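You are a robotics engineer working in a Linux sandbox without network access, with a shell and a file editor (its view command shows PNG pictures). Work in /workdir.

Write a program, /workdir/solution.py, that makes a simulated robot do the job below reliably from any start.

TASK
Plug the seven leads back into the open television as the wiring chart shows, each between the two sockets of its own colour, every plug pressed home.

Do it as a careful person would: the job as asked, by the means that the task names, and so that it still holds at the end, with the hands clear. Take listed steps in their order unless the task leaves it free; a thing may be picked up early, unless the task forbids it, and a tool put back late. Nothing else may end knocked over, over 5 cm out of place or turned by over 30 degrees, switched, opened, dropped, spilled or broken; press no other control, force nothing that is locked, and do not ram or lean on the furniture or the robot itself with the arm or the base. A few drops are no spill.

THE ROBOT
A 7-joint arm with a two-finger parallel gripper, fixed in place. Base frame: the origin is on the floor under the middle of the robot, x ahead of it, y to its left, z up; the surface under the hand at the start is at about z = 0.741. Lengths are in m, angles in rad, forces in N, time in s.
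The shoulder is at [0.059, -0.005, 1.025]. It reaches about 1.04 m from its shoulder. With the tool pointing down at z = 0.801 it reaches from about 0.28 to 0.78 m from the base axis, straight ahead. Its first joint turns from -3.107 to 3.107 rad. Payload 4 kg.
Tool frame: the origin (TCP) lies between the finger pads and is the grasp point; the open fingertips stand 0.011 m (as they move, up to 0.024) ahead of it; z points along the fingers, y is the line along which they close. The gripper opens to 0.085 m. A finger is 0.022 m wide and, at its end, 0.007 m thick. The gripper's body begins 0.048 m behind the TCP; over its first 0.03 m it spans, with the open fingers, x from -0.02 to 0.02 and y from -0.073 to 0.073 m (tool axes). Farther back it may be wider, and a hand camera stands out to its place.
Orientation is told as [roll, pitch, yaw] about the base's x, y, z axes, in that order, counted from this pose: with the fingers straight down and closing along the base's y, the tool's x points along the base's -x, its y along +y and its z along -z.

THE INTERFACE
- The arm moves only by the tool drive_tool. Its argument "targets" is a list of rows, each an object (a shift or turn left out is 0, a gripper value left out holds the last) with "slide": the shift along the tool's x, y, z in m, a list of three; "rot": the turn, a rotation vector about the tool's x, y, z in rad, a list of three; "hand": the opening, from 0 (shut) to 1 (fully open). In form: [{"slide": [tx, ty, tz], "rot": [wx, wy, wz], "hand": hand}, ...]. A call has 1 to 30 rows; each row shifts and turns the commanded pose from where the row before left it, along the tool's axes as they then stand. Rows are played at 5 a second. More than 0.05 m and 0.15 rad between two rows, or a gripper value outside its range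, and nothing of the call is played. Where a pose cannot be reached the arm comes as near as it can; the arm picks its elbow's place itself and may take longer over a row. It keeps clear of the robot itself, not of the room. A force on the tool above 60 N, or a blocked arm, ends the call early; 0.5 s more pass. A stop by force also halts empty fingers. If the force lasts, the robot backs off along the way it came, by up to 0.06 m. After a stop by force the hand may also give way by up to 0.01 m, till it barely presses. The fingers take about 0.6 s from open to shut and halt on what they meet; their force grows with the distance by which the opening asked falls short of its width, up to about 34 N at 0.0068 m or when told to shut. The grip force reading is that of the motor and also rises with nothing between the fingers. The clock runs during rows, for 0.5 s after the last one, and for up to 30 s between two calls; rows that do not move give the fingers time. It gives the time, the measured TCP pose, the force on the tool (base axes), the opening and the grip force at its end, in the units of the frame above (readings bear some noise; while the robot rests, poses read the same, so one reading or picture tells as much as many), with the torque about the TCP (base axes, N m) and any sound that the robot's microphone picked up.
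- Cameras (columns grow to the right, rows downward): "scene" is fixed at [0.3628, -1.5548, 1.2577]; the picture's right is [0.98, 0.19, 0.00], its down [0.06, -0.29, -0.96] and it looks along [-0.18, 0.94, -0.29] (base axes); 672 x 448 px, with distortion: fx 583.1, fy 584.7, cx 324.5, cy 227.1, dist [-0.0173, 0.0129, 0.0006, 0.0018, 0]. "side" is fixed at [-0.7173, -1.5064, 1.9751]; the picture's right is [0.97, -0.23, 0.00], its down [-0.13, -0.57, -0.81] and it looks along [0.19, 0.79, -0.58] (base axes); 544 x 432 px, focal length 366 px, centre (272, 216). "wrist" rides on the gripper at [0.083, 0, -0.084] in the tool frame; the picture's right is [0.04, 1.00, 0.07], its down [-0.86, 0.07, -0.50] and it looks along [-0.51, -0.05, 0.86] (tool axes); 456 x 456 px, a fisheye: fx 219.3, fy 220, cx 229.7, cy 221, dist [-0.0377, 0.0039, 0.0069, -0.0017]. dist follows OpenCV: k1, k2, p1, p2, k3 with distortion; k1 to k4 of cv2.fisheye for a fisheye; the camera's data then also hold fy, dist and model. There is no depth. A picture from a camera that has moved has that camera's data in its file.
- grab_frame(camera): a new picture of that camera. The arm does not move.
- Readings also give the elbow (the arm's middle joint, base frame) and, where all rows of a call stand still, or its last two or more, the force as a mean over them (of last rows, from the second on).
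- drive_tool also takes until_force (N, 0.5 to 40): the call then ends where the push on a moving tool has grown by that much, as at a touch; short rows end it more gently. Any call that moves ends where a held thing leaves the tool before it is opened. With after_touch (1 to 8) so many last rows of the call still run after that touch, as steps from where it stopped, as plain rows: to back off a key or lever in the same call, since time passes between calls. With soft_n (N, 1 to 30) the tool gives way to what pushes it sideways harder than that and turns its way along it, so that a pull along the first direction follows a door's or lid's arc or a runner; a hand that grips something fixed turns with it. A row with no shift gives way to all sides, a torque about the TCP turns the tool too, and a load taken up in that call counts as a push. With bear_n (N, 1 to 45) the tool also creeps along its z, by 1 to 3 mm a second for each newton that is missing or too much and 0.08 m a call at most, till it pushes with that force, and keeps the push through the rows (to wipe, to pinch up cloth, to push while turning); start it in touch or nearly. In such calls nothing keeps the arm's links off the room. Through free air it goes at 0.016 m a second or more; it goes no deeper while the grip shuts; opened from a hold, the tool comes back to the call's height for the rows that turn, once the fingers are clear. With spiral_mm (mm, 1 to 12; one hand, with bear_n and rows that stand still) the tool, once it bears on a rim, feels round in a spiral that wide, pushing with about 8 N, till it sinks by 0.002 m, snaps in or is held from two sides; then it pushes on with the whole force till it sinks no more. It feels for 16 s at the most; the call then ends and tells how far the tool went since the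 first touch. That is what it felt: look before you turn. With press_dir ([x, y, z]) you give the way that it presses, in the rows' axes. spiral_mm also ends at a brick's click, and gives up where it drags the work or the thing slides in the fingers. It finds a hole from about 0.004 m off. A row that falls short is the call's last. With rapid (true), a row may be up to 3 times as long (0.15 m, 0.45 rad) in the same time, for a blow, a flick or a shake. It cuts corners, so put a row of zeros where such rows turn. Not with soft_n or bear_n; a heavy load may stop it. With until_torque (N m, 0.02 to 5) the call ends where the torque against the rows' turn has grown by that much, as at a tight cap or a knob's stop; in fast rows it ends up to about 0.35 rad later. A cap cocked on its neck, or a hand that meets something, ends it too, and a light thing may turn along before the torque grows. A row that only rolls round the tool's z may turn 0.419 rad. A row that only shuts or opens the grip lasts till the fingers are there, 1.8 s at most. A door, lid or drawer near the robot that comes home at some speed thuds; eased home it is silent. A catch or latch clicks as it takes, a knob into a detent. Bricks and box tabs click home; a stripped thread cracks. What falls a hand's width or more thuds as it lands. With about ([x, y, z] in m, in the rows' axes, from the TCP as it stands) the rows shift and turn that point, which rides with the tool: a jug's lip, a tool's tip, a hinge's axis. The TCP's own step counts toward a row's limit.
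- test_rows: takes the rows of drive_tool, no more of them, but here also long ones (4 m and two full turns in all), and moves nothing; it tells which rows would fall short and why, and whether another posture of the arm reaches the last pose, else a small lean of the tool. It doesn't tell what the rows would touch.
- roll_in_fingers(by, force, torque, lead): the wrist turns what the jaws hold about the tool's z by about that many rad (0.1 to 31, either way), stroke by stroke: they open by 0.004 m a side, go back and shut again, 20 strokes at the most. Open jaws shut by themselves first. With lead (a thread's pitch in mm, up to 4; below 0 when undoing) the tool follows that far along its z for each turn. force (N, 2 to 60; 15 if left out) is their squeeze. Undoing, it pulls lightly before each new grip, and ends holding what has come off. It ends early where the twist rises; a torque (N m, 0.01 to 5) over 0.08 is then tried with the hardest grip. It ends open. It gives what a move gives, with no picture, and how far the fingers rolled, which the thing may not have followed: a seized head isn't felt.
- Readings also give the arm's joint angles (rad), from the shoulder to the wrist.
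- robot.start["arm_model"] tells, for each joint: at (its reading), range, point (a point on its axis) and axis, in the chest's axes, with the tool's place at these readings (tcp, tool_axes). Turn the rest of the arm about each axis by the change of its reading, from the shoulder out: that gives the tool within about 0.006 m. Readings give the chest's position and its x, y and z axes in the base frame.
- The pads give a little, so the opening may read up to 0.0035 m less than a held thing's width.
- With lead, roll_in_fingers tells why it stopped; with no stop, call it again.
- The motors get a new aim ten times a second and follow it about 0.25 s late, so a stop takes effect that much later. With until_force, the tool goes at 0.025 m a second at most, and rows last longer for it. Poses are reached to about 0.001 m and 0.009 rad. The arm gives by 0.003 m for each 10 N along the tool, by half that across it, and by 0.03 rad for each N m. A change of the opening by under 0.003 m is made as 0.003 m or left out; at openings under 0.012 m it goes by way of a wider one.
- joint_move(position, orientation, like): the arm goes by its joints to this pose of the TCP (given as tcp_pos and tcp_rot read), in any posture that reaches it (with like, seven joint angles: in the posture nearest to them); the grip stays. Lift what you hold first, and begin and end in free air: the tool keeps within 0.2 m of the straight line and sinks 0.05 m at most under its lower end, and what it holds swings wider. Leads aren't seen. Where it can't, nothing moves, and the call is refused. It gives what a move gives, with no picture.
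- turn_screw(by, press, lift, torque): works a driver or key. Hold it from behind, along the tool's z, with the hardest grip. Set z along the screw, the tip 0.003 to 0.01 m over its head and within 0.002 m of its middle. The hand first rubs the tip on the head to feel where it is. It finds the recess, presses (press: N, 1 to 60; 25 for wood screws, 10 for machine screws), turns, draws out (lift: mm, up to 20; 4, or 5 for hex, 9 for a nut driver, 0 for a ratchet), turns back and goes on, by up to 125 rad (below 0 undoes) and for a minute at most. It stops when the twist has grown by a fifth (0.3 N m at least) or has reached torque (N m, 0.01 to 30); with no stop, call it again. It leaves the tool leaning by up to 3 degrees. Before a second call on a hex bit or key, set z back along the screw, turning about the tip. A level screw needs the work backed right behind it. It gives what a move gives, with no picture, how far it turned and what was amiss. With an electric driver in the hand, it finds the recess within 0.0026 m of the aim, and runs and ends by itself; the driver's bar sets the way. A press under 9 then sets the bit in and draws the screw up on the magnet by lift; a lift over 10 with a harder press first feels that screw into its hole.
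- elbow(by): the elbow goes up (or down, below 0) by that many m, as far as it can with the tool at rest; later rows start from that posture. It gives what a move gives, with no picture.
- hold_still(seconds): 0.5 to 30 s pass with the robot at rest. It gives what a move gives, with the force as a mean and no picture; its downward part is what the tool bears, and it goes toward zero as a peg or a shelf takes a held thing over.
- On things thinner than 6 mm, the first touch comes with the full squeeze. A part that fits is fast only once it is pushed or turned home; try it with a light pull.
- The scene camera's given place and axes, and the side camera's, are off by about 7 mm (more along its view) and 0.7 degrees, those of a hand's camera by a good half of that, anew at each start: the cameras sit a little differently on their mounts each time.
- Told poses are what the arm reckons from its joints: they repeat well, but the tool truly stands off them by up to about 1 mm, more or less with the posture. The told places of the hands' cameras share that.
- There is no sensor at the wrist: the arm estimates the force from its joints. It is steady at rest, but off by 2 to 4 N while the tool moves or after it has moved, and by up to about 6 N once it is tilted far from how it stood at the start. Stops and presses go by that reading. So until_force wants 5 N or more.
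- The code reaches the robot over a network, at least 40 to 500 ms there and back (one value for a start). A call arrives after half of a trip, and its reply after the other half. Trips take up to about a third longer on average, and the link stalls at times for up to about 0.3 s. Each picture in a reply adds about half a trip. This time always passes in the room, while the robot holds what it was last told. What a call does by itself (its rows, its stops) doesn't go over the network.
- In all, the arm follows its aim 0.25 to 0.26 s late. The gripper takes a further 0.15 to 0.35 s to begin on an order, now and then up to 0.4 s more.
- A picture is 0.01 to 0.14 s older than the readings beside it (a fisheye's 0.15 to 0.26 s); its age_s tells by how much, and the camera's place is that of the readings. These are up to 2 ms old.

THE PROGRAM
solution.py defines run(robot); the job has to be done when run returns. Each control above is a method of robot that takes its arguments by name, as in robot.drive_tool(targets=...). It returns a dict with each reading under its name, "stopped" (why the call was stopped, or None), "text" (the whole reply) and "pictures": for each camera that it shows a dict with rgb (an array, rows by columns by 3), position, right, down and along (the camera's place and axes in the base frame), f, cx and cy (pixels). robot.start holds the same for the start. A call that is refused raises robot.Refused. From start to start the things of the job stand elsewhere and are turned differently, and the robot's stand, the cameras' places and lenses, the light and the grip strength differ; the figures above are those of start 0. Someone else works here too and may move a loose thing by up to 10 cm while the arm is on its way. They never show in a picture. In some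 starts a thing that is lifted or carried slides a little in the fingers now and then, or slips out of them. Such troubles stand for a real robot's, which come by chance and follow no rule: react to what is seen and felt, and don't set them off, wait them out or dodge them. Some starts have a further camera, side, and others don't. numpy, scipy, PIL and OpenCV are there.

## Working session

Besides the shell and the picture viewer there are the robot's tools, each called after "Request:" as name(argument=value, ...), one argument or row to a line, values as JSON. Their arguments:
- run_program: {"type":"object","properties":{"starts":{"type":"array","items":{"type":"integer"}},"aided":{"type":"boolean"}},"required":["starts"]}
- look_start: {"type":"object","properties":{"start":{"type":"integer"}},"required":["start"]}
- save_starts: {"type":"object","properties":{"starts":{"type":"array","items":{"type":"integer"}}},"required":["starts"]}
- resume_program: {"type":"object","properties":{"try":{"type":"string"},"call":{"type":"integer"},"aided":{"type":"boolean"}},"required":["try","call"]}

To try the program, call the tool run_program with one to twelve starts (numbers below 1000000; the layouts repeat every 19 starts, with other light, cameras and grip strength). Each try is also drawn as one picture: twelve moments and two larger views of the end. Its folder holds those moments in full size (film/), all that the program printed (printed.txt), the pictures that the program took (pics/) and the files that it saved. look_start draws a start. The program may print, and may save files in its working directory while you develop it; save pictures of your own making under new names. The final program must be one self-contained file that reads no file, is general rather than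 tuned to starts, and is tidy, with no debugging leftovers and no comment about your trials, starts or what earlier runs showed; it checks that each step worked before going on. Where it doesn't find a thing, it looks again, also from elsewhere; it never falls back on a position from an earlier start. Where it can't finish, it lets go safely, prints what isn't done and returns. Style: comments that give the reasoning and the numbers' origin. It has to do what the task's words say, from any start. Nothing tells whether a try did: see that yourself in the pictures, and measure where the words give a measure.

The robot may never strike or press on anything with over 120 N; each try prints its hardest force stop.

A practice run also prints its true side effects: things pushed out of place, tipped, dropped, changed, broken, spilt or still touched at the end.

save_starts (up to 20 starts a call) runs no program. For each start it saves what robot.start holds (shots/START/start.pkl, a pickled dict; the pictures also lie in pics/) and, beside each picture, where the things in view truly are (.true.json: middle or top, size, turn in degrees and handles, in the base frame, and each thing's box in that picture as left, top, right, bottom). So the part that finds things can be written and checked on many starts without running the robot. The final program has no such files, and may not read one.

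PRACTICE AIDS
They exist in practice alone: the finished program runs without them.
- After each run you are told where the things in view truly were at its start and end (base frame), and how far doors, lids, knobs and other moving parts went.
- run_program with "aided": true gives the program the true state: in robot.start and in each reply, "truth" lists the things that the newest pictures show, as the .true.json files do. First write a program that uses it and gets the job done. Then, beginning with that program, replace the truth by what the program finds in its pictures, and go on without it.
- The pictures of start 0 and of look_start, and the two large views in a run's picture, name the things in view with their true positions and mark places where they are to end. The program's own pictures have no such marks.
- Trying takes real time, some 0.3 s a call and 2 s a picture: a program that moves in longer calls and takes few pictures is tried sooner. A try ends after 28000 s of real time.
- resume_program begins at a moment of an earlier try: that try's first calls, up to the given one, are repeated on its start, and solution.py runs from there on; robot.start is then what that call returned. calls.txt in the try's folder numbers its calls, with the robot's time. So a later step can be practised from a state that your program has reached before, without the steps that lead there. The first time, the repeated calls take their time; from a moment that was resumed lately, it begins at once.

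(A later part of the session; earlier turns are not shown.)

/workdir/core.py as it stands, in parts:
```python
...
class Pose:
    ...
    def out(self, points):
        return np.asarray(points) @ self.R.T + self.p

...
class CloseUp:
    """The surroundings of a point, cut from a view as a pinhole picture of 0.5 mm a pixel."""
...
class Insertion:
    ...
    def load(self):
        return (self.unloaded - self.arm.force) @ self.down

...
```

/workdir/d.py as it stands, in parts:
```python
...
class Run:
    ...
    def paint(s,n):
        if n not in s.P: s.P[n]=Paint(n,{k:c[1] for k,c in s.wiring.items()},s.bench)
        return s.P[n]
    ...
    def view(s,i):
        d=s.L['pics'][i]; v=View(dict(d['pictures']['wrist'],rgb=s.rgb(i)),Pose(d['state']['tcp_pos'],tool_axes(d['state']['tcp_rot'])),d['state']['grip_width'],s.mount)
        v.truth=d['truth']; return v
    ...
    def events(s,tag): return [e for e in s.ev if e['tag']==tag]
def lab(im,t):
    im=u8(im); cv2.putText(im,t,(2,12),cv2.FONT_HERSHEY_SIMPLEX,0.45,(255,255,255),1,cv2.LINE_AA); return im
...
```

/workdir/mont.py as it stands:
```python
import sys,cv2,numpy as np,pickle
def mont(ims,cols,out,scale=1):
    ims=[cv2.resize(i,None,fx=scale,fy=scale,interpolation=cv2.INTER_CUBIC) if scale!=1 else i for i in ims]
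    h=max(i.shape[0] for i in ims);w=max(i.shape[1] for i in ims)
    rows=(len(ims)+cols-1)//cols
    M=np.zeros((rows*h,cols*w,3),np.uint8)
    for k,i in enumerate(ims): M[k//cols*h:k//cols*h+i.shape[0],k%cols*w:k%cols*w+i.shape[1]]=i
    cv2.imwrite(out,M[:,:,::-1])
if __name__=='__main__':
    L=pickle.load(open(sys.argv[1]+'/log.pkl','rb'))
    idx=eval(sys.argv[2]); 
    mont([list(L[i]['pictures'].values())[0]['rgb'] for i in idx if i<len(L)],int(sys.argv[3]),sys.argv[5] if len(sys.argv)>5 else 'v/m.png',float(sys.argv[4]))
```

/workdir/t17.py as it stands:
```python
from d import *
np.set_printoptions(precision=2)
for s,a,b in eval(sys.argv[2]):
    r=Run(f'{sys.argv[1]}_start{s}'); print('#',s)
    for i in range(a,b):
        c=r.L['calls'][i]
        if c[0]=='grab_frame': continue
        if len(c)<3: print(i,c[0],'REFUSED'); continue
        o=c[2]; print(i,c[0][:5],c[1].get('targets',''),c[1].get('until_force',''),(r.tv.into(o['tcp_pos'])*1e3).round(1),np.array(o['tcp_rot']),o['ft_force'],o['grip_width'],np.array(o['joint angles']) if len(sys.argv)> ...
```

```bash
cd /workdir; cat lg.sh ls.sh t14.py t23.py | head -60; awk '/^== green/{p=1} /^== [^g]/{p=0} p' runs/012_start21/printed.txt | grep -vE "tv shift|  fit|push|level|posture" | cut -c1-190 | head -70
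```

```text
#!/bin/bash
# lg.sh run [filter-out regex]
grep -v -E "${2:-^    option|^   posture|^   fit|^cal|tv score|hover}|^ *\.$" runs/$1/printed.txt | tr -s ' ' | sed 's/\[ /[/g; s/ \]/]/g' | cut -c1-${W:-210}
#!/bin/bash
# ls.sh run fromcall tocall [exclude]
./lg.sh $1 "${4:-^    option|^   posture|^   fit|^    push|tv shift|^   feel}" | awk -v a=$2 -v b=$3 '/^==/{c=$9} c>=a && c<b' | sed -E 's/array\(//g; s/\]\)/]/g; s/ real [0-9]+ cpu [0-9]+//; s/ ,/,/g' 
from d import *
# t14.py run "[(start,pic),...]" cols scale
R={}; ims=[]
for s,i in eval(sys.argv[2]):
    if s not in R: R[s]=Run(f'{sys.argv[1]}_start{s}')
    ims.append(lab(255*(R[s].rgb(i)/255)**0.8,f'{s}:{i}'))
mont(ims,int(sys.argv[3]),'v/m.png',float(sys.argv[4]))
from d import *
ims=[]
for s,pic,n in eval(sys.argv[2]):
    r=Run(f'{sys.argv[1]}_start{s}'); e=[e for e in r.events('inspect') if e['pic']==pic and e['name']==n][0]
    t=r.truth(pic,n,e['found'][0] if e['found'] else e['guess']); g=(e['found'][0] if e['found'] else e['guess']).p
    place=np.array(t['centre']) if t and np.linalg.norm(t['centre']-g)<0.12 else g
    vs=[r.view(i) for i in range(pic-e['n']+1,pic+1)]; P=r.paint(n)
    c=plug_candidates(vs,P,r.tv,place,(0.03,0.03),[]); c=[x for x in c if np.linalg.norm(x-place)<0.02]+[place]
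    m,q=fit_plug(vs,P,oddness(r.tv,c[0],r.tv.out(SOCKETS[list(e['seated'])])),c[0]); print(s,n,len(c),round(m,2),(r.tv.into(q.p)*1e3).round(),DBGypr(r.tv.inverse()*q))
    for v in (vs*2)[:3]: ims.append(overlay(v,q,P,50,2,place))
mont(ims,6,'v/m.png',1)
== green 0 t 81.9 pic 12 call 42 real 400 cpu 72
   found red [(0.79, [216, 311, -35])]
   found green [(0.67, [267, 313, -35])]
   seen green 3 [array([268.3, 312.7, -35.3]), array([267.3, 312.7, -35. ])] [array([-20,  -1,   0])] ['TRUE-est [ 0.7  0.5 -0. ] tilt 90']
   plan 4.23 plug [267 313] socket [-25 -48] w 18 slant 39 g 2.68 lean [ 0.6 -0. ] lying [ -29 -250] yaw 0.35 orbit None
   near 0.02 0.0767 [ 0.09  0.63 -0.  ] [-20  -2   5] False [-0.45  0.24 19.62] TRUE-est [ 0.7 -0.2 -0.1] tilt 90
   near 0 0.1 [-0.02 -0.23  0.  ] [-20  -2   6] False [ 0.46 -0.18  0.32] TRUE-est [ 0.7  0.1 -0.1] tilt 90
   width 0.018 wanted 0.018 [-0.5  0.4  4.6]
   held [-0.1   0.    0.01] [-0.  -0.2 -0. ] 0.018 TRUE-est [ 0.8  0.1 -0.2] tilt 90
   held [-1.04 -0.   -0.02] [-0.    2.66 -0.  ] 0.018 TRUE-est [ 1.2 -0.3  0.3] tilt 2
   feel [-0.    0.07  0.24] 1.21
== green 1 t 217.7 pic 20 call 92 real 530 cpu 79
   found yellow [(0.87, [-61, -278, -35])]
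   found green [(0.61, [-20, -236, -30])]
   seen green 3 [array([ -28.8, -250.4,  -30.4]), array([ -20.4, -236.1,  -30.2])] [array([-58,  29,   1])] ['TRUE-est [-0.   0.2 -0.2] tilt 61']
   plan 15.74 plug [ -20 -236] GROUND [ -20 -188] w 12 slant -69 g 1.85 lean [-0.2 -0.2] lying None yaw -0.51 orbit 0.0259
   near 0.02 0.27 [ 0.33 -0.09  0.  ] [-56  27   4] False [ 0.22 -0.47 20.74] TRUE-est [-0.3 -0.1 -0.5] tilt 61
   near 0 0.35 [-0.39 -0.11 -0.  ] [-57  26   3] False [-0.5   0.43 -0.96] TRUE-est [-0.1  0.3 -0.4] tilt 61
   width 0.0184 wanted 0.012 [2.2 0.6 1.3]
== green 1 t 282.5 pic 26 call 122 real 594 cpu 85
   found green [(0.41, [-29, -232, -28])]
   seen green 3 [array([ -20. , -187.9,   -2.1]), array([ -29. , -232.1,  -28.4])] [array([-91,  30,   3])] ['TRUE-est [ 1.2 -0.  -1.4] tilt 59']
   plan 5.99 plug [ -29 -232] socket [-98  35] w 18 slant -45 g 4.16 lean [0.7 0. ] lying None yaw -4.7 orbit -2.4
   near 0.02 0.6 [-0.49 -0.3   0.01] [-93  29   3] False [-0.63 -0.95 19.21] TRUE-est [ 1.   0.7 -1.7] tilt 59
   near 0 0.43 [ 0.12 -1.55  0.07] [-96  29   5] False [0.34 0.42 0.11] TRUE-est [-0.3  0.9 -2.5] tilt 59
   width 0.018 wanted 0.018 [ 2.8 -1.2  0.8]
   held [0.58 0.   1.11] [-0.   -4.45 -0.  ] 0.018 TRUE-est [-0.9  1.2 -3.7] tilt 59
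   held [0.47 0.   0.67] [ 0.   -0.01  0.  ] 0.018 TRUE-est [-1.5  1.4 -4.1] tilt 6
   feel [0.   0.5  0.23] -0.39
   feel [ 0.   -0.54 -1.21] -0.0744
   feel [-0.    0.21  2.33] 0.44
   plan none
green lead: its plug slipped in the fingers
== green 1 t 399.6 pic 34 call 188 real 730 cpu 95
   found green [(-0.21, [-108, -188, -6]), (-0.13, [55, -44, 1]), (-0.13, [49, -142, -2]), (-0.18, [-8, -148, 4]), (-0.19, [105, 17, -6])]
   found green []
   seen green 3 [array([  48.6, -141.9,   -1.9])] [] []
green lead: its plug is not where it was expected
== green 1 t 499.2 pic 47 call 233 real 813 cpu 120
   found green [(-0.13, [54, -51, -6]), (-0.18, [105, 14, -3]), (-0.23, [-8, -147, 3]), (0.1, [69, -152, -6])]
   found green []
   seen green 3 [array([  68.6, -152. ,   -6.3])] [] []
green lead: its plug is not where it was expected
== green 1 t 598.7 pic 60 call 280 real 884 cpu 137
   found green [(-0.22, [-107, -189, -10]), (-0.09, [55, -43, -1]), (-0.18, [105, 14, -3])]
   found green [(0.03, [-8, -36, 0])]
   seen green 3 [array([ 55.3, -42.5,  -1.2]), array([ -7.5, -36.1,   0.5])] [array([92, -4, 15])] ['TRUE-est [-15.   17.9   0.3] tilt 1']
   plan 20.13 plug [ -8 -36] GROUND [94 26] w 12 slant 114 g 2.45 lean [0.3 0.2] lying None yaw -1.05 orbit -0.51
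   near 0.02 0.74 [ 2.47  0.94 -0.  ] [98  1 15] False [ 0.34  0.38 20.36] TRUE-est [-13.4  21.3  -1.6] tilt 1
   near 0 0.55 [-0.56  0.94 -0.08] [92  7  9] False [-0.63 -0.66  0.06] TRUE-est [-16.7  20.7  -0.6] tilt 1
   near 0 0.53 [0.63 0.22 0.  ] [95 12  9] False [0.56 0.48 0.16] TRUE-est [-15.9  21.8  -1.3] tilt 1
   width 0.0 wanted 0.012 [ 1.6 -1.7 -0.1]
green lead: the fingers closed on nothing
== green 1 t 724.7 pic 76 call 341 real 984 cpu 163
   found green []
   seen green 3 [array([ -7.5, -36.1,   0.5])] [] []
green lead: its plug is not where it was expected
== green 1 t 2073.6 pic 185 call 1002 real 2567 cpu 238
   found green [(-0.22, [-108, -188, -8]), (-0.14, [57, -41, -3]), (-0.24, [-1, -164, -15])]
   found green []
   seen green 3 [array([ 57.1, -40.6,  -3. ])] [] []
green lead: its plug is not where it was expected
== green 1 t 2162.4 pic 198 call 1045 real 2644 cpu 265
   found green [(-0.22, [-107, -189, -11]), (-0.14, [64, -63, -5])]
   found green []
   seen green 3 [array([ 64. , -63.3,  -5.3])] [] []
green lead: its plug is not where it was expected
== green 1 t 2262.4 pic 211 call 1092 real 2725 cpu 285
   found green [(-0.21, [-106, -185, -2])]
   found green []
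```

```bash
cd /workdir; export OMP_NUM_THREADS=1 OPENBLAS_NUM_THREADS=1; ./ls.sh 012_start21 122 188 "^   posture|^   fit|tv shift" | tail -n +6 | cut -c1-120; python3 t14.py 012 "[(21,32),(21,33),(21,34),(21,35),(21,36),(21,39)]" 3 1
```

```text
 near 0 0.43 [0.12 -1.55 0.07] [-96 29 5] False [0.34 0.42 0.11] TRUE-est [-0.3 0.9 -2.5] tilt 59
 width 0.018 wanted 0.018 [2.8 -1.2 0.8]
 held [0.58 0. 1.11] [-0. -4.45 -0.] 0.018 TRUE-est [-0.9 1.2 -3.7] tilt 59
 held [0.47 0. 0.67] [0. -0.01 0.] 0.018 TRUE-est [-1.5 1.4 -4.1] tilt 6
 level 2.77 [-0.4 1.3 -0.6]
 level 2.8 [-0.8 0. 2.]
 level -0.1 [-1.6 -1.6 6.9]
 feel [0. 0.5 0.23] -0.39
 push [-0.39 0.5 0.23] [-11. -0. 2.9] False
 feel [0. -0.54 -1.21] -0.0744
 push [-0.07 -0.54 -1.21] [-7.7 -1.11 -0.12] False
 feel [-0. 0.21 2.33] 0.44
 push [0.44 0.21 2.33] [-7.8 -0.8 1.32] False
 push [0.54 0.26 2.55] [-12.1 -0.51 1.4] False
 push [1.24 0.3 3.5] [-15.5 -0.51 2.13] False
 push [1.44 0.34 4.45] [-17.6 1.45 2.89] False
 push [2.84 0.19 6.8] [-19.1 -0.39 4.24] False
 push [3.64 0.08 7.91] [-20.11 -0.17 5.65] False
 push [5.14 0.22 9.62] [-21.81 -0.48 7.12] False
 push [8.63 0.33 12.88] [-18.51 1.98 11.26] False
 push [11.53 0.46 14.58] [-16.01 0.78 12.89] False
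 push [8.14 0.23 7.03] [-0.4 0.95 1.41] False
 push [10.44 0.55 7.01] [-1.3 1.24 1.5] False
 plan none
green lead: its plug slipped in the fingers
```

View /workdir/v/m.png

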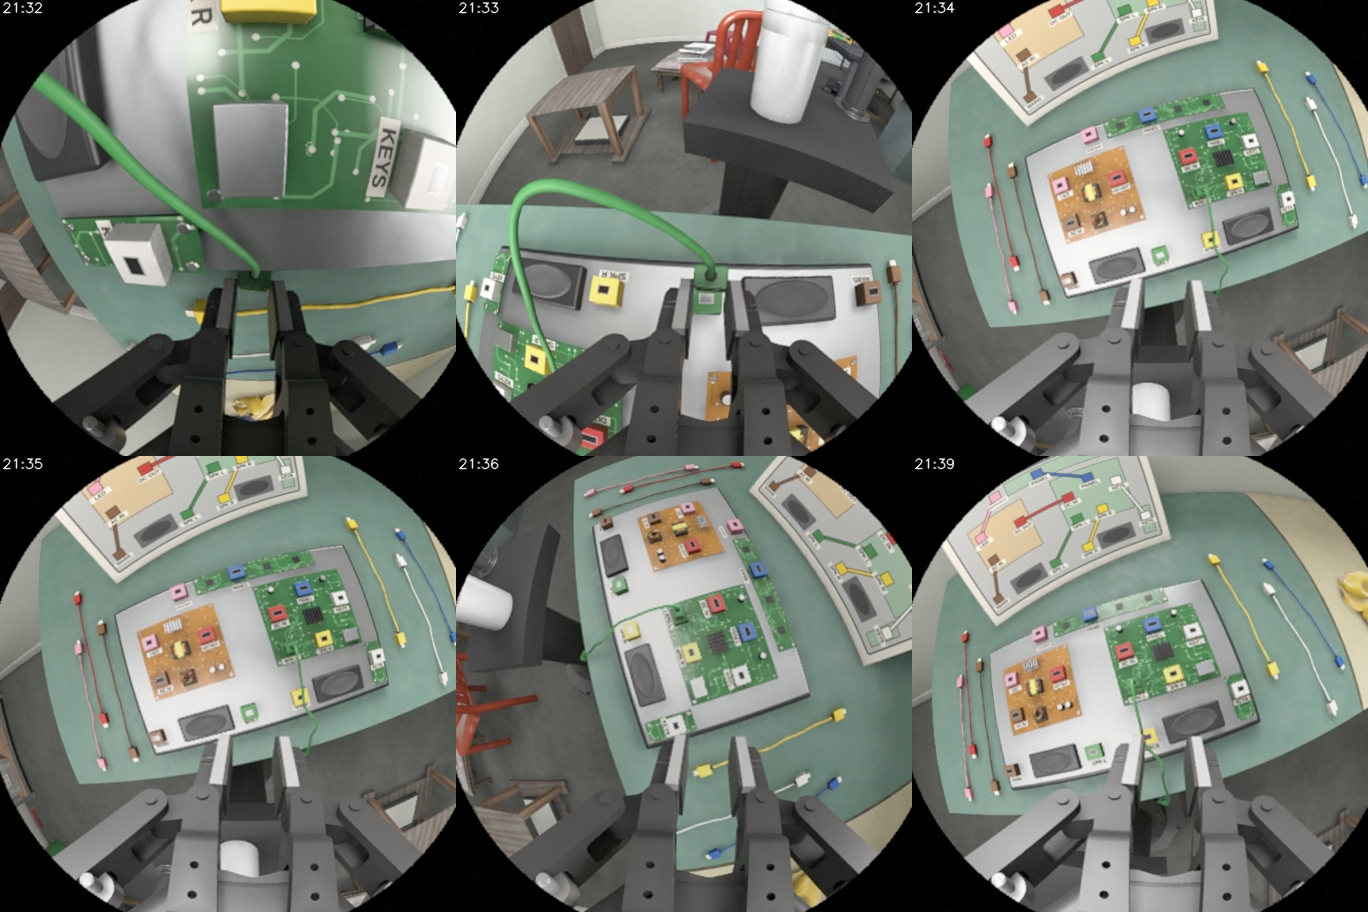

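```bash
cd /workdir; cat > ld.sh <<'EOF'
#!/bin/bash
# ld.sh run colour [n lines] [skip]
awk -v c="$2" '/^== /{p=($2==c)} p' runs/$1/printed.txt | grep -vE "${X:-tv shift|  fit|push|level|posture|found [a-z]+ \[\]}" | tr -s ' ' | sed -E 's/\[ /[/g; s/ \]/]/g; s/array\(//g; s/\]\)/]/g; s/ real [0-9]+ cpu [0-9]+//; s/ ,/,/g; s/TRUE-est/T/; s/([0-9]{2})\.[0-9]/\1/g; s/,//g' | cut -c1-170 | tail -n +${4:-1} | head -n ${3:-50}
EOF
chmod +x ld.sh; ./ld.sh 012_start22 yellow 32; echo; ./ld.sh 012_start22 brown 22
```

```text
== yellow 0 t 803 pic 60 call 362
 found white [(0.91 [-113 -315 -35]]
 found yellow [(0.89 [-127 -269 -35]]
 seen yellow 3 [[-126 -268 -34] [-126 -268 -35]] [[-177 0 0]] ['']
 found white [(0.9 [145 -317 -34]]
 found yellow [(0.84 [116 -255 -34]]
 seen yellow 3 [[116 -255 -34] [116 -255 -34]] [[2 1 0]] ['']
 plan 9.61 plug [116 -255] socket [-98 -45] w 18 slant -51 g 4.42 lean [0.8 -0.] lying [-80 -251] yaw -0.0348 orbit None
 near 0.02 0.21 [2.39 1.07 0.24] [2 -2 0] False [-0.38 -0.1 201] 
 near 0 0.54 [1.77 1.1 0.29] [3 -5 2] False [-0.01 -0.27 -0.19] 
 near 0 0.62 [0.75 0.34 0.11] [3 -6 2] False [0.07 0.09 0.01] 
 width 0.0181 wanted 0.018 [0.5 -0.2 0.2]
 held [0.92 -0. -0.65] [-0. 3.08 0.] 0.0181 
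 plan none
 plan 141 plug [122 -254] GROUND [-60 -390] w 18 slant -61 g 4.42 lean [0.5 0.] lying [188 -390] yaw 3.08 orbit None
yellow lead: its plug sits badly in the fingers
== yellow 0 t 932 pic 71 call 409
 found yellow [(0.78 [183 -400 -34]]
 seen yellow 3 [[188. -390. -34] [182 -399 -34]] [[2 0 0]] ['']
 plan 4.17 plug [183 -400] socket [-25 -105] w 18 slant 36 g 2.09 lean [0.6 -0.] lying [-70 -265] yaw -0.037 orbit None
 near 0.02 0.12 [0.04 0.05 0.] [3 -3 3] False [0.34 0.38 205] 
 near 0 0.0851 [0.12 0.33 0.] [3 -1 4] False [0.59 0.14 0.15] 
 width 0.0181 wanted 0.018 [-0.9 0.4 -1.7]
 held [0.08 0. 0.04] [-0. 0.83 -0.] 0.0181 
 held [-2.2 -0. -0.14] [-0. 2.88 0.] 0.0181 
 feel [-0. -0.13 0.55] 0.31
 feel [-0. 0.33 -1.82] 0.62
== yellow 1 t 1035 pic 79 call 458
 found white [(0.94 [-113 -315 -35]]
 found yellow [(0.75 [-90 -234 -28]]
 seen yellow 3 [[-69 -265. -31] [-90 -233 -28]] [[-14 24 90]] ['']
yellow lead: there is no way to take its plug

== brown 0 t 1619 pic 151 call 753
 seen brown 3 [[224 315 -34]] [] []
brown lead: its plug is not where it was expected
== brown 0 t 1641 pic 155 call 765
 seen brown 3 [[-14 269 -34]] [] []
brown lead: its plug is not where it was expected
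== brown 0 t 1659 pic 159 call 777
 found brown [(0.2 [-11 81 -6] (0.11 [-205 -491 -31] (-0.14 [64 130 -1] (-0.09 [-28 108 -8]]
 seen brown 3 [[-205 -491 -31]] [] []
brown lead: its plug is not where it was expected
== brown 0 t 1755 pic 172 call 822
 found brown [(0.18 [-11 81 -5]]
 seen brown 3 [[-10 80 -5.6] [-10 81 -4.8]] [[104 0 -2]] ['T [-0.5 -0.4 1.] tilt 90']
brown lead: there is no way to take its plug
== brown 0 t 1782 pic 176 call 836
 found brown [(0.15 [-11 80 -5] (-0.13 [-26 106 -1] (-0.14 [64 131 -4] (0.12 [-21 -604 -32]]
 seen brown 3 [[-20 -604 -32.]] [] []
brown lead: its plug is not where it was expected
== brown 0 t 1884 pic 189 call 883
 found brown [(0.13 [-11 81 -4]]
 seen brown 3 [[-10 80 -5.5] [-10 80 -4.4]] [[106 1 -4]] ['T [-0.1 -0.5 0.6] tilt 90']
brown lead: there is no way to take its plug
```

```bash
cd /workdir; export OMP_NUM_THREADS=1 OPENBLAS_NUM_THREADS=1; python3 t14.py 012 "[(22,1),(22,79),(22,80),(22,151),(22,173),(22,175)]" 3 1; grep "^==" runs/012_start22/printed.txt | head -24 | cut -d' ' -f2,3,7 | tr '\n' ';'
```

```text
green 0 12;green 1 20;red 0 28;red 1 36;blue 0 44;blue 1 52;yellow 0 60;yellow 0 71;yellow 1 79;yellow 1 83;yellow 1 96;yellow 1 109;yellow 1 122;pink 0 135;pink 1 143;brown 0 151;brown 0 155;brown 0 159;brown 0 172;brown 0 176;brown 0 189;brown 0 193;white 0 206;white 1 214;
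```

View /workdir/v/m.png

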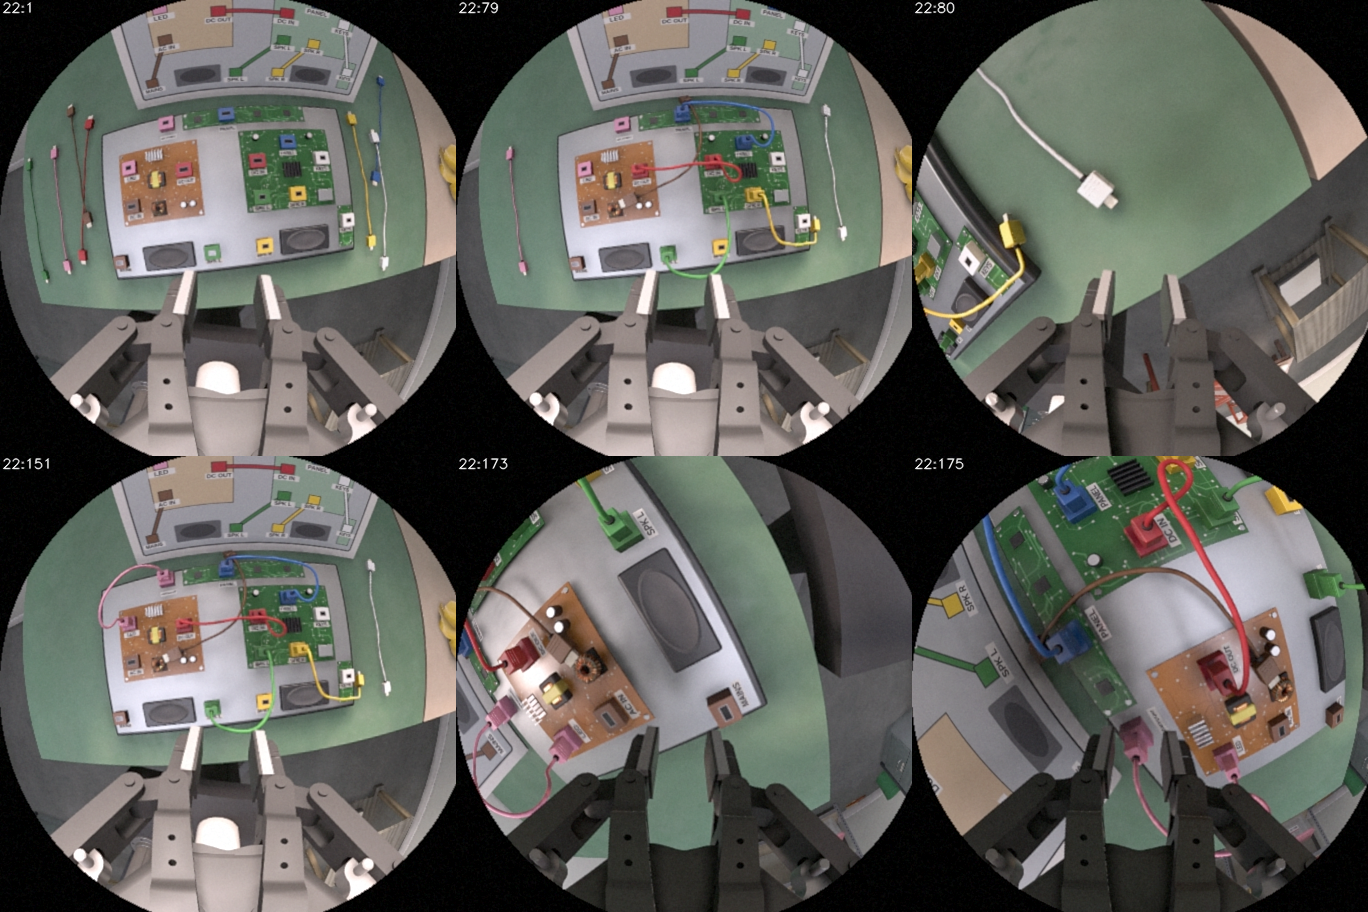

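```bash
cd /workdir; X="tv shift|  fit|push|level|posture|found|near|held|feel" ; export X; ./ld.sh 012_start25 yellow 12; echo; ./ld.sh 012_start25 blue 22; echo; ./ld.sh 012_start26 yellow 44; grep slots runs/012_start25/printed.txt
```

```text
== yellow 0 t 698 pic 62 call 385
 seen yellow 3 [[187 -244 -34] [187. -244 -34]] [[3 0 -1]] ['']
 plan 8.71 plug [187 -245] socket [-98 -45] w 18 slant -45 g 3.34 lean [0.7 -0.] lying [-80 -251] yaw -0.057 orbit None
 width 0.018 wanted 0.018 [0.7 1.1 1.3]
== yellow 1 t 801 pic 70 call 436
 seen yellow 3 [[-79 -250 -30] [-101 -231 -27]] [[-73 36 12]] ['']
 plan 141 plug [-102 -232] GROUND [15 -172] w 12 slant -73 g 0.65 lean [0.1 -0.2] lying None yaw 0.43 orbit 0.74
 refused [-1.35 0.27 -0.46 1.79 0.14 1.11 2.21]
 width 0.018 wanted 0.012 [-1.5 1.2 -0.1]
== yellow 1 t 888 pic 76 call 471
 seen yellow 3 [[14 -172 6.7] [-5.5 -175 -5.5]] [[-31 17 20]] ['']
 plan 214 plug [-6 -175] GROUND [-85 -184] w 12 slant 73 g 0.6 lean [-0. -0.] lying None yaw -0.94 orbit -0.52

== blue 0 t 510 pic 46 call 273
 seen blue 3 [[154 -421 -35] [154 -421 -35]] [[-7 -1 -2]] ['T [0.8 0.1 -0.7] tilt 90']
 plan 2.3 plug [154 -422] socket [58 -100] w 18 slant 27 g 2.36 lean [0.5 -0.] lying [30 -264] yaw 0.11 orbit None
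 width 0.018 wanted 0.018 [2.5 0.8 3.]
== blue 1 t 609 pic 54 call 327
 seen blue 3 [[30. -263 -31] [34 -275 -30]] [[-61 10 20]] ['T [0.1 0.7 0.4] tilt 79']
 plan 5.21 plug [34 -275] socket [112 -10] w 18 slant 36 g 2.42 lean [0.6 0.] lying None yaw 1.18 orbit 2.81
 width 0.018 wanted 0.018 [1. -0.1 -0.3]
== blue 1 t 2335 pic 283 call 1344
blue lead: its plug is not to be seen
== blue 1 t 2394 pic 293 call 1382
blue lead: its plug is not to be seen
== blue 1 t 2454 pic 303 call 1420
blue lead: its plug is not to be seen
== blue 1 t 2510 pic 313 call 1456
 seen blue 3 [[54. -101 6.9]] [] []
blue lead: its plug is not where it was expected
== blue 1 t 2590 pic 326 call 1503
blue lead: its plug is not to be seen
== blue 1 t 2654 pic 336 call 1541
blue lead: its plug is not to be seen
== blue 1 t 2710 pic 346 call 1577

== yellow 0 t 758 pic 65 call 399
 seen yellow 3 [[264 -200 -34] [264 -200 -34]] [[17 0 -1]] ['']
 plan 7.78 plug [265 -200] socket [-25 -105] w 18 slant 36 g 2.38 lean [0.6 0.] lying [-86 -259] yaw -0.3 orbit None
yellow lead: the arm did not get over its plug
== yellow 0 t 784 pic 69 call 413
 seen yellow 3 [[264 -200 -34] [265 -200 -34]] [[17 0 0]] ['T [-251 1. -0.7] tilt 90']
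 plan 8.14 plug [265 -200] socket [-25 -105] w 18 slant 39 g 2.38 lean [0.6 0.] lying [-86 -259] yaw -0.29 orbit None
 width 0.0179 wanted 0.018 [-1.6 -0.1 3.5]
== yellow 1 t 894 pic 77 call 464
 seen yellow 3 [[-86 -259 -31] [-98 -263 -31]] [[-81 23 0]] ['T [-0.2 0.1 0.6] tilt 67']
 plan 129 plug [-98 -263] GROUND [42 -261] w 12 slant -67 g 0.0 lean [-0. -0.] lying None yaw 0.24 orbit 0.84
 width 0.0179 wanted 0.012 [-1.1 0.1 3.7]
== yellow 1 t 954 pic 83 call 494
 seen yellow 3 [[41 -261 -29.] [25 -247 -30]] [[-35 19 13]] ['T [0.7 0.4 -0.8] tilt 72']
 plan 9.5 plug [25 -248] socket [-98 -45] w 18 slant -45 g 3.01 lean [0.7 0.] lying None yaw 0.73 orbit -2.53
 width 0.0179 wanted 0.018 [-3.3 0.3 2.9]
 plan none
 plan 184 plug [26 -249] GROUND [95 -177] w 18 slant -54 g 3.01 lean [-0.4 0.1] lying None yaw 0.1 orbit 0.75
yellow lead: its plug sits badly in the fingers
== yellow 1 t 1015 pic 90 call 526
 seen yellow 3 [[95 -177. -3.3] [76 -182 -7.1]] [[1 9 17]] ['T [-0.5 0.8 0.3] tilt 85']
 plan 9.72 plug [77 -182] socket [-98 -45] w 18 slant -45 g 3.34 lean [0.7 0.] lying None yaw 0.0537 orbit -3.08
 width 0.0183 wanted 0.018 [-2.4 0.6 1.9]
 plan none
 plan none
yellow lead: its plug sits badly in the fingers
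== yellow 1 t 1073 pic 99 call 564
 seen yellow 3 [[73 -183 -7.4] [73 -184 -7.5]] [[1 9 17]] ['T [-0.4 0.8 0.7] tilt 85']
 plan 109 plug [74 -184] socket [-98 -45] w 18 slant -45 g 3.34 lean [0.7 0.] lying None yaw 0.0634 orbit -3.05
 width 0.0179 wanted 0.018 [-1.9 0.1 2.6]
 plan none
 plan none
yellow lead: its plug sits badly in the fingers
== yellow 1 t 1169 pic 115 call 621
 seen yellow 3 [[73 -185 -5.9] [73 -185 -7.6]] [[1 8 18]] ['T [-1. 1.2 0.5] tilt 85']
 plan 9.87 plug [74 -186] socket [-98 -45] w 18 slant -45 g 3.66 lean [0.7 0.] lying None yaw 0.0724 orbit -3.04
 width 0.0187 wanted 0.018 [-0.5 1.1 2.3]
 plan none
yellow lead: its plug slipped in the fingers
== yellow 1 t 2121 pic 200 call 1175
 seen yellow 2 [[-112 -48 5.4] [-112 -47 4.9]] [[-61 -2 0]] ['']
yellow lead: there is no way to take its plug
== yellow 1 t 2186 pic 212 call 1215
 seen yellow 2 [[-112 -48. 5.6] [-113. -47 5.2]] [[-61 -2 1]] ['']
slots {3: 7, 12: 2, 5: 1, 0: 1, 1: 1, 8: 1, 13: 1, 9: 1}
slots {3: 7, 0: 1, 1: 1, 8: 1, 9: 3, 12: 1, 13: 1}
slots {3: 7, 4: 1, 5: 1, 8: 1, 1: 1, 9: 2, 12: 1, 13: 1}
```

```bash
cd /workdir; X="tv shift|  fit|push|level|posture|found|near|held|feel" ; export X; grep "^==" runs/012_start23/printed.txt | head -30 | cut -d' ' -f2,3,7 | tr '\n' ';'; echo; ./ld.sh 012_start23 brown 24; echo; ./ld.sh 012_start23 white 14; grep slots runs/012_start23/printed.txt; echo;  ./ld.sh 012_start8 white 22
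```

```text
green 0 12;green 1 20;red 0 28;red 1 36;blue 0 44;blue 1 52;yellow 0 60;yellow 1 68;pink 0 77;pink 1 85;brown 0 93;brown 0 99;brown 0 107;brown 0 123;brown 0 139;brown 0 155;brown 0 174;white 0 191;white 1 200;brown 0 216;brown 0 229;brown 0 233;brown 0 246;brown 0 250;brown 0 263;brown 0 267;white 1 283;white 1 296;white 1 309;white 1 322;
== brown 0 t 1189 pic 93 call 569
 seen brown 3 [[-2.8 267 -38] [-2.6 267 -38]] [[146 0 0]] ['T [-0.2 0.7 0.2] tilt 90']
 plan -1.77 plug [-3 267] GROUND [148 458] w 12 slant -90 g 0.0 lean [-0. 0.] lying [135 210] yaw -1.04 orbit None
 width 0.0181 wanted 0.012 [-1.2 -0.5 0.7]
== brown 0 t 1252 pic 99 call 596
 seen brown 3 [[173 329 -32] [172. 318 -33]] [[76 8 0]] ['T [-0.8 -0.7 0.6] tilt 81']
 plan 3.03 plug [172 319] socket [-12 152] w 18 slant 30 g 1.58 lean [0.5 0.] lying [-57 312] yaw -1.32 orbit None
 width 0.0181 wanted 0.018 [-2. -1.6 0.1]
 carry stop stopped in row 6: the force on the tool changed by as much as was asked; the commanded pose now lies on the row's line as far along as the tool got [-4.1 -2.7
 plan none
== brown 0 t 1314 pic 107 call 628
 seen brown 3 [[159 313 -31] [159 313 -29]] [[97 28 7]] ['T [-0.4 0.7 -0.2] tilt 61']
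 plan 1.13 plug [160 314] socket [-12 152] w 18 slant 18 g 0.47 lean [-0.3 0.] lying [33 312] yaw 1.54 orbit None
 width 0.0181 wanted 0.018 [-1.2 0.8 0.4]
 carry stop stopped in row 6: the force on the tool changed by as much as was asked; the commanded pose now lies on the row's line as far along as the tool got [-4.1 -2.4
 plan none
== brown 0 t 1429 pic 123 call 688
 seen brown 3 [[165 309. -31] [164 309 -26.]] [[111 32 35]] ['T [-0.7 -1.7 -0.9] tilt 57']
 plan 3.66 plug [164 310] socket [-12 152] w 18 slant 24 g 1.27 lean [0.4 0.] lying [-57 312] yaw -1.57 orbit None
 width 0.0181 wanted 0.018 [-1.9 1.4 1.6]
 carry stop stopped in row 6: the force on the tool changed by as much as was asked; the commanded pose now lies on the row's line as far along as the tool got [-4.4 -1.7
 plan none
== brown 0 t 1553 pic 139 call 750
 seen brown 3 [[171 301 -29] [171 302 -26]] [[123 33 57]] ['T [-0.4 -0.3 0.2] tilt 57']

== white 0 t 1927 pic 191 call 944
 seen white 3 [[144 -441 -35] [144 -441 -33]] [[-9 1 -1]] ['']
 plan 0.31 plug [145 -441] socket [30 -155] w 18 slant 27 g 1.62 lean [0.5 -0.] lying [-15 -315] yaw 0.15 orbit None
 width 0.0181 wanted 0.018 [-1. -2.7 -1.3]
== white 1 t 2030 pic 200 call 996
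 seen white 3 [[-15. -315. -32] [-17 -327 -32.]] [[-66 11 3]] ['']
 plan 1.63 plug [-17 -328] socket [-75 -193] w 18 slant 30 g 1.23 lean [-0.5 -0.] lying None yaw -1.99 orbit -0.89
 width 0.0183 wanted 0.018 [-0.9 -1.2 0.1]
slots {13: 4 6: 2 10: 2 7: 1 8: 1 12: 2 0: 1 1: 3 2: 1 3: 1 5: 2 11: 1 4: 1 9: 1}
== white 1 t 2624 pic 283 call 1298
 seen white 3 [[-116 -46 4.1]] [] []
white lead: its plug is not where it was expected
== white 1 t 2708 pic 296 call 1343
 seen white 3 [[-115 -163 -15] [-29 -151 -7.8]] [[90 -1 1]] ['']
slots {13: 4, 6: 2, 10: 2, 7: 1, 8: 1, 12: 2, 0: 1, 1: 3, 2: 1, 3: 1, 5: 2, 11: 1, 4: 1, 9: 1}
slots {12: 2, 13: 4, 7: 1, 3: 1, 5: 2, 6: 2, 1: 2, 2: 1, 4: 1, 8: 1, 9: 1}
slots {0: 1, 12: 4, 13: 5, 6: 1, 10: 3, 9: 3, 2: 1, 3: 1, 5: 1, 7: 2, 1: 2, 11: 1, 4: 1, 8: 1}

== white 0 t 1373 pic 115 call 730
 seen white 3 [[76 -349 -34] [75 -349 -34]] [[-11 1 0]] ['T [0.3 0.1 0.2] tilt 90']
 plan 0.65 plug [76 -349] socket [30 -155] w 18 slant 27 g 1.95 lean [0.5 -0.] lying [-15 -315] yaw 0.2 orbit None
 width 0.0178 wanted 0.018 [-0.9 -0.1 -1.]
== white 1 t 1481 pic 123 call 782
 seen white 3 [[-15. -315. -32] [6.2 -325 -30]] [[-57 1 23]] ['T [-0.3 -0.5 0.5] tilt 90']
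 plan 4.04 plug [6 -326] socket [-75 -193] w 18 slant 36 g 3.42 lean [-0.6 -0.] lying None yaw -2.07 orbit -1.0
 width 0.0206 wanted 0.018 [-0.2 0.1 -1.3]
 plan 122 plug [6 -325] GROUND [95 -312] w 18 slant 35 g 3.42 lean [-0.4 0.7] lying None yaw -0.19 orbit 0.61
white lead: the pads did not close flat on its plug
== white 1 t 1553 pic 129 call 813
 seen white 3 [[94 -312 -28] [85 -303 -29]] [[-37 6 28]] ['T [-0.3 0.5 0.3] tilt 83']
 plan 5.02 plug [85 -303] socket [-75 -193] w 18 slant 30 g 3.19 lean [0.5 0.] lying None yaw 0.79 orbit -1.49
 width 0.0213 wanted 0.018 [-0.7 0.5 0.5]
 plan 179 plug [83 -302] GROUND [126 -295] w 18 slant 31 g 3.19 lean [-0.5 0.6] lying None yaw -0.35 orbit 0.34
white lead: the pads did not close flat on its plug
== white 1 t 1638 pic 135 call 846
 seen white 3 [[125 -295 -26]] [] []
white lead: its plug is not where it was expected
== white 1 t 1657 pic 139 call 860
 refused [-1.27 -0.33 -1.44 2.08 2.78 -1.14 -3.]
 seen white 3 [[-117 -56 -15] [-35 -150 8.4]] [[90 -3 72]] ['T [-8.4 -22 61] tilt 0']
```

```bash
cd /workdir; export OMP_NUM_THREADS=1 OPENBLAS_NUM_THREADS=1; python3 t14.py 012 "[(23,93),(23,95),(23,99),(23,101),(23,107),(23,123),(22,32),(22,35),(22,36)]" 3 0.9; X="tv shift|  fit|push|level|posture|found|held|feel" ./ld.sh 012_start26 white 60 | grep -B7 -A3 nothing;  X="tv shift|  fit|push|level|posture|found|held|feel" ./ld.sh 012_start26 blue 60 | grep -B7 -A3 nothing
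```

```text
 width 0.0179 wanted 0.018 [-4.4 0.2 3.7]
== white 1 t 1874 pic 174 call 1045
 seen white 3 [[-15. -314 -32] [21 -322 -31]] [[-50 1 31]] ['']
 plan 8.57 plug [21 -323] socket [-75 -193] w 12 slant -60 g 8.26 lean [-0. -0.9] lying None yaw -0.78 orbit -1.15
 near 0.02 0.26 [1.22 0.71 -0.03] [-50 -1 31] False [0.18 -0.41 204] 
 near 0 0.44 [0.53 -0.94 0.11] [-50 -2 32] False [0.21 -0.55 -0.16] 
 width 0.0 wanted 0.012 [-1.8 0.2 4.4]
white lead: the fingers closed on nothing
== white 1 t 1925 pic 180 call 1072
 seen white 3 [[21 -322 -31] [-30 -337 -34]] [[-79 0 0]] ['']
 plan 9.06 plug [-31 -337] GROUND [-72 -291] w 12 slant 90 g 0.0 lean [-0. -0.] lying None yaw -0.83 orbit -0.32
 width 0.0179 wanted 0.018 [-3. 1.3 4.]
== blue 1 t 564 pic 50 call 281
 seen blue 3 [[13. -260. -19] [18 -286 -26]] [[-74 19 29]] ['T [-0.3 0.2 -0.7] tilt 70']
 plan 114 plug [19 -287] socket [112 -10] w 12 slant -55 g 104 lean [0. 0.8] lying None yaw 2.5 orbit 2.79
 near 0.02 0.32 [1.2 -0.02 0.] [-76 19 28] False [0.53 0.21 206] T [-0.3 -0.8 -0.1] tilt 70
 near 0 0.44 [0.15 0.25 -0.01] [-76 20 26] False [-0.48 -0.24 -0.74] T [-0. -0.8 -0.] tilt 70
 width 0.0 wanted 0.012 [-1.1 -1.4 2.9]
blue lead: the fingers closed on nothing
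== blue 1 t 620 pic 56 call 308
 seen blue 3 [[18 -286 -26] [16 -291 -31]] [[-81 22 -4]] ['T [0.3 0.6 -0.8] tilt 70']
 plan 5.34 plug [17 -291] socket [112 -10] w 18 slant 21 g 2.9 lean [0.4 -0.] lying None yaw 1.42 orbit 2.84
```

View /workdir/v/m.png

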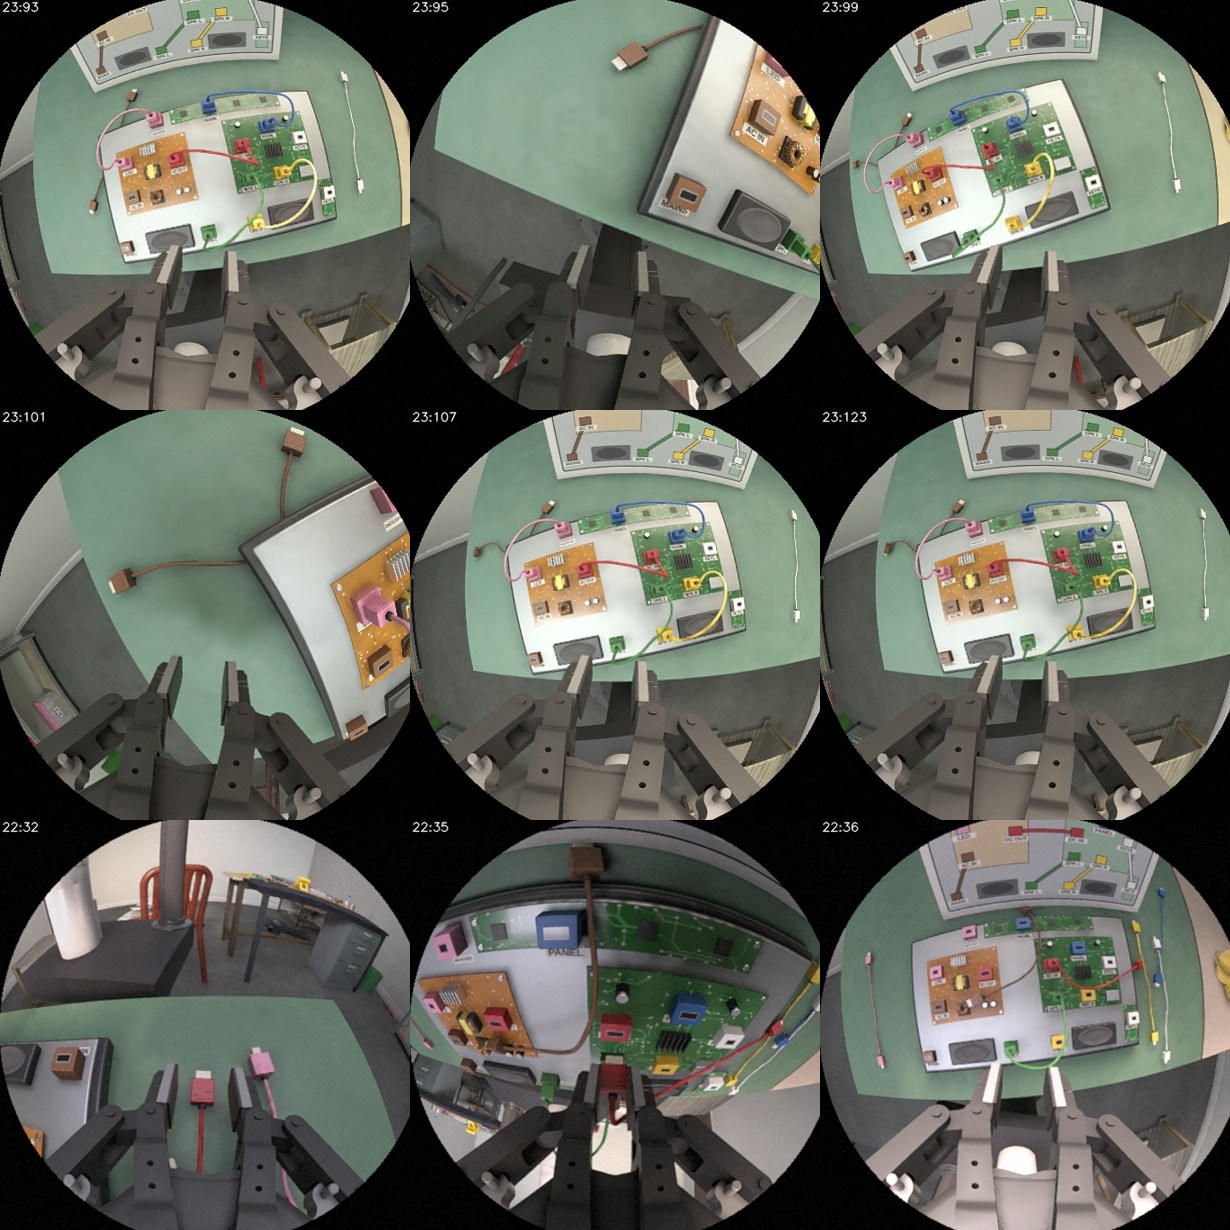

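```bash
cd /workdir; export OMP_NUM_THREADS=1 OPENBLAS_NUM_THREADS=1; grep -n "carry stop" runs/012_start23/printed.txt | sed 's/the force on.*got//' | cut -c1-100; X="tv shift|  fit|push|level|posture|found|near|held|feel|carry|width|plan none" ./ld.sh 012_start23 brown 16 14; python3 t17.py 012 "[(23,586,594),(23,615,625)]" | cut -c1-150; ls shots | head -30 | tr '\n' ' '; python3 - <<'EOF'
from d import *
r=Run('012_start23')
for i in (1,93,99,107,123,139,155,174,191,216):
    for t in r.L['pics'][i]['truth']:
        if 'tele' in t['name'] or 'tv' in t['name'].lower(): print(i,{k:v for k,v in t.items() if k not in('box',)})
EOF
```

```text
300:   carry stop stopped in row 6:  [-4.1 -2.7 -5.6] 0.0181 [-0.27  0.89 -0.4   1.56 -0.71  0.64  1
318:   carry stop stopped in row 6:  [-4.1 -2.4 -4.4] 0.0181 [-0.44  1.3  -1.21  1.16  0.56  1.1   1
338:   carry stop stopped in row 6:  [-4.4 -1.7 -4.4] 0.0181 [ 0.24  1.17  0.54  0.73 -0.89  1.68  1
357:   carry stop stopped in row 4:  [-4.1 -1.3 -1. ] 0.012 [ 0.26  1.22  0.72  0.88  1.94 -1.68 -0.
379:   carry stop stopped in row 5:  [-3.5 -2.7 -4. ] 0.012 [-0.39  1.28 -1.24  1.09  0.75  1.2   2.
399:   carry stop stopped in row 8:  [-3.1 -1.  -3.7] 0.012 [-0.06  0.93 -0.35  1.01  0.03  1.16 -0.
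744:   carry stop stopped in row 4: the held thing left the tool; the commanded pose is now the meas
 seen brown 3 [[171 301 -29] [171 302 -26]] [[123 33 57]] ['T [-0.4 -0.3 0.2] tilt 57']
 plan 2.9 plug [172 302] socket [-12 152] w 12 slant 18 g 0.8 lean [-0. -0.3] lying [33 312] yaw 2.27 orbit None
== brown 0 t 1678 pic 155 call 812
 seen brown 3 [[181 290 -28.] [181 290 -25]] [[133 30 62]] ['T [0.2 -0.3 -0.4] tilt 59']
 plan 3.09 plug [181 290] socket [-12 152] w 12 slant 36 g 1.48 lean [0. 0.6] lying [33 312] yaw -1.09 orbit None
 plan 7.54 plug [190 286] socket [-12 152] w 12 slant 34 g 1.48 lean [-0. 0.6] lying [33 312] yaw -1.07 orbit None
== brown 0 t 1809 pic 174 call 881
 seen brown 3 [[179 289 -27] [179 289 -26]] [[143 27 73]] ['T [-0.7 0.3 -0.1] tilt 61']
 plan 3.41 plug [179 290] socket [-12 152] w 12 slant -45 g 2.28 lean [-0. 0.7] lying [33 312] yaw -1.1 orbit None
== brown 0 t 2185 pic 216 call 1081
 seen brown 3 [[217 274 -30]] [] []
brown lead: its plug is not where it was expected
== brown 0 t 2271 pic 229 call 1124
 seen brown 3 [[152 134 -33] [153 134 -33]] [[-67 -2 -1]] ['T [-0.4 0.2 -1.2] tilt 92']
brown lead: there is no way to take its plug
== brown 0 t 2289 pic 233 call 1136
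# 23
586 drive 1  [ -2.9 268.    1. ] [-0.    0.    2.43] [-0.9, 0.4, 1.0] 0.034   
587 drive 2 8 [ -2.3 268.1 -18.3] [-0.    0.    2.43] [-1.6, -0.8, 0.9] 0.034   
588 drive 1  [ -2.4 268.1 -18.4] [-0.    0.    2.43] [-1.7, -0.7, 1.0] 0.034   
590 drive 2  [ -2.3 268.  -18.4] [ 0.   -0.01  2.43] [-1.2, -0.5, 0.7] 0.0181   
591 drive 22 18 [145.8 449.5  -2.2] [0.   0.04 1.39] [-6.4, -11.4, -3.3] 0.0181   
592 drive 2 6 [147.8 449.9 -16.1] [-0.01  0.04  1.39] [-3.4, -6.1, -0.3] 0.0181  stopped in row 2: the force on 
593 drive 2  [147.1 449.  -16.3] [-0.    0.04  1.39] [-1.1, -1.9, 0.5] 0.028   
# 23
616 drive 1  [145.4 429.2  -0.9] [-0.01  0.9  -1.84] [-2.8, -2.0, -0.9] 0.034   
617 drive 2 8 [146.  429.5 -20.7] [-0.01  0.9  -1.84] [-2.1, -1.4, 0.0] 0.034   
618 drive 1  [146.  429.5 -20.5] [-0.01  0.9  -1.84] [-2.1, -1.5, 0.0] 0.034   
620 drive 2  [146.  429.5 -20.5] [-0.01  0.9  -1.84] [-2.0, -1.6, 0.1] 0.0181   
621 drive 1  [146.  429.5 -20.5] [-0.01  0.9  -1.84] [-2.1, -1.5, 0.1] 0.0181   
623 drive 18 15 [140.1 405.2  46.7] [ 0.04  0.74 -1.83] [-4.1, -2.7, -5.6] 0.0181  stopped in row 6: the force on 
624 drive 3 8 [141.  405.9  -3.1] [ 0.04  0.74 -1.83] [-1.3, -0.1, 0.3] 0.0181   
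0 1 2 3 4 5 6 7 
```

```bash
cd /workdir; export OMP_NUM_THREADS=1 OPENBLAS_NUM_THREADS=1; python3 - <<'EOF'
from d import *
r=Run('012_start23')
print(sorted({t['name'] for t in r.L['pics'][1]['truth']}))
ims=[]
tv=r.tv
for i in (3,4,5,8,9,94,95,96,100,101,102,120,121,122,136,137,138,152,153,171,172,187,188,191):
    v=r.view(i); st=[e for e in r.events('state') if e['pic']>=i]
    T=tv if i<99 else st[0]['tv']
    c=CloseUp(v,T.out((0.135,0.218,-0.035)),r.paint('brown'))
    ims.append(lab(255*(c.sharp[...,:3]/255)**0.7,str(i)))
mont(ims,8,'v/m.png',0.9)
EOF
ls shots/4 shots/4/pics; python3 -c "
import json
for t in json.load(open('/workdir/shots/4/pics/000_scene.true.json')) if isinstance(json.load(open('/workdir/shots/4/pics/000_scene.true.json')),list) else json.load(open('/workdir/shots/4/pics/000_scene.true.json')).get('things',[]): print(str(t)[:160])" | head -8
```

```text
['blue lead', 'blue plug', 'brown lead', 'brown plug', 'green lead', 'green plug', 'pink lead', 'pink plug', 'red lead', 'red plug', 'yellow lead']
shots/4:
pics
start.pkl

shots/4/pics:
000_scene.json
000_scene.png
000_scene.true.json
000_side.json
000_side.png
000_side.true.json
000_wrist.json
000_wrist.png
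000_wrist.true.json
{'name': 'brown lead', 'centre': [0.581, -0.021, 0.749], 'corners': [[0.667, -0.089, 0.75], [0.498, 0.049, 0.754], [0.498, 0.049, 0.754], [0.667, -0.089, 0.75]]
{'name': 'brown plug', 'centre': [0.486, 0.059, 0.751], 'size': [0.018, 0.012, 0.028], 'yaw': -127.0, 'tilt': 81, 'foot_top_z': [0.743, 0.759]}
{'name': 'brown plug', 'centre': [0.68, -0.099, 0.75], 'size': [0.018, 0.012, 0.028], 'yaw': -129.0, 'tilt': 90, 'foot_top_z': [0.744, 0.756]}
{'name': 'pink lead', 'centre': [0.578, 0.134, 0.748], 'corners': [[0.686, 0.124, 0.75], [0.686, 0.124, 0.75], [0.471, 0.146, 0.75], [0.471, 0.146, 0.75]], 'top
{'name': 'pink plug', 'centre': [0.455, 0.148, 0.75], 'size': [0.018, 0.012, 0.028], 'yaw': -96.0, 'tilt': 90, 'foot_top_z': [0.744, 0.756]}
{'name': 'pink plug', 'centre': [0.702, 0.123, 0.75], 'size': [0.018, 0.012, 0.028], 'yaw': -96.0, 'tilt': 90, 'foot_top_z': [0.744, 0.756]}
{'name': 'red lead', 'centre': [0.514, 0.101, 0.747], 'corners': [[0.627, 0.066, 0.75], [0.403, 0.138, 0.75], [0.403, 0.138, 0.75], [0.627, 0.066, 0.75]], 'top_
{'name': 'red plug', 'centre': [0.388, 0.143, 0.75], 'size': [0.018, 0.012, 0.028], 'yaw': -108.0, 'tilt': 90, 'foot_top_z': [0.744, 0.756]}
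```

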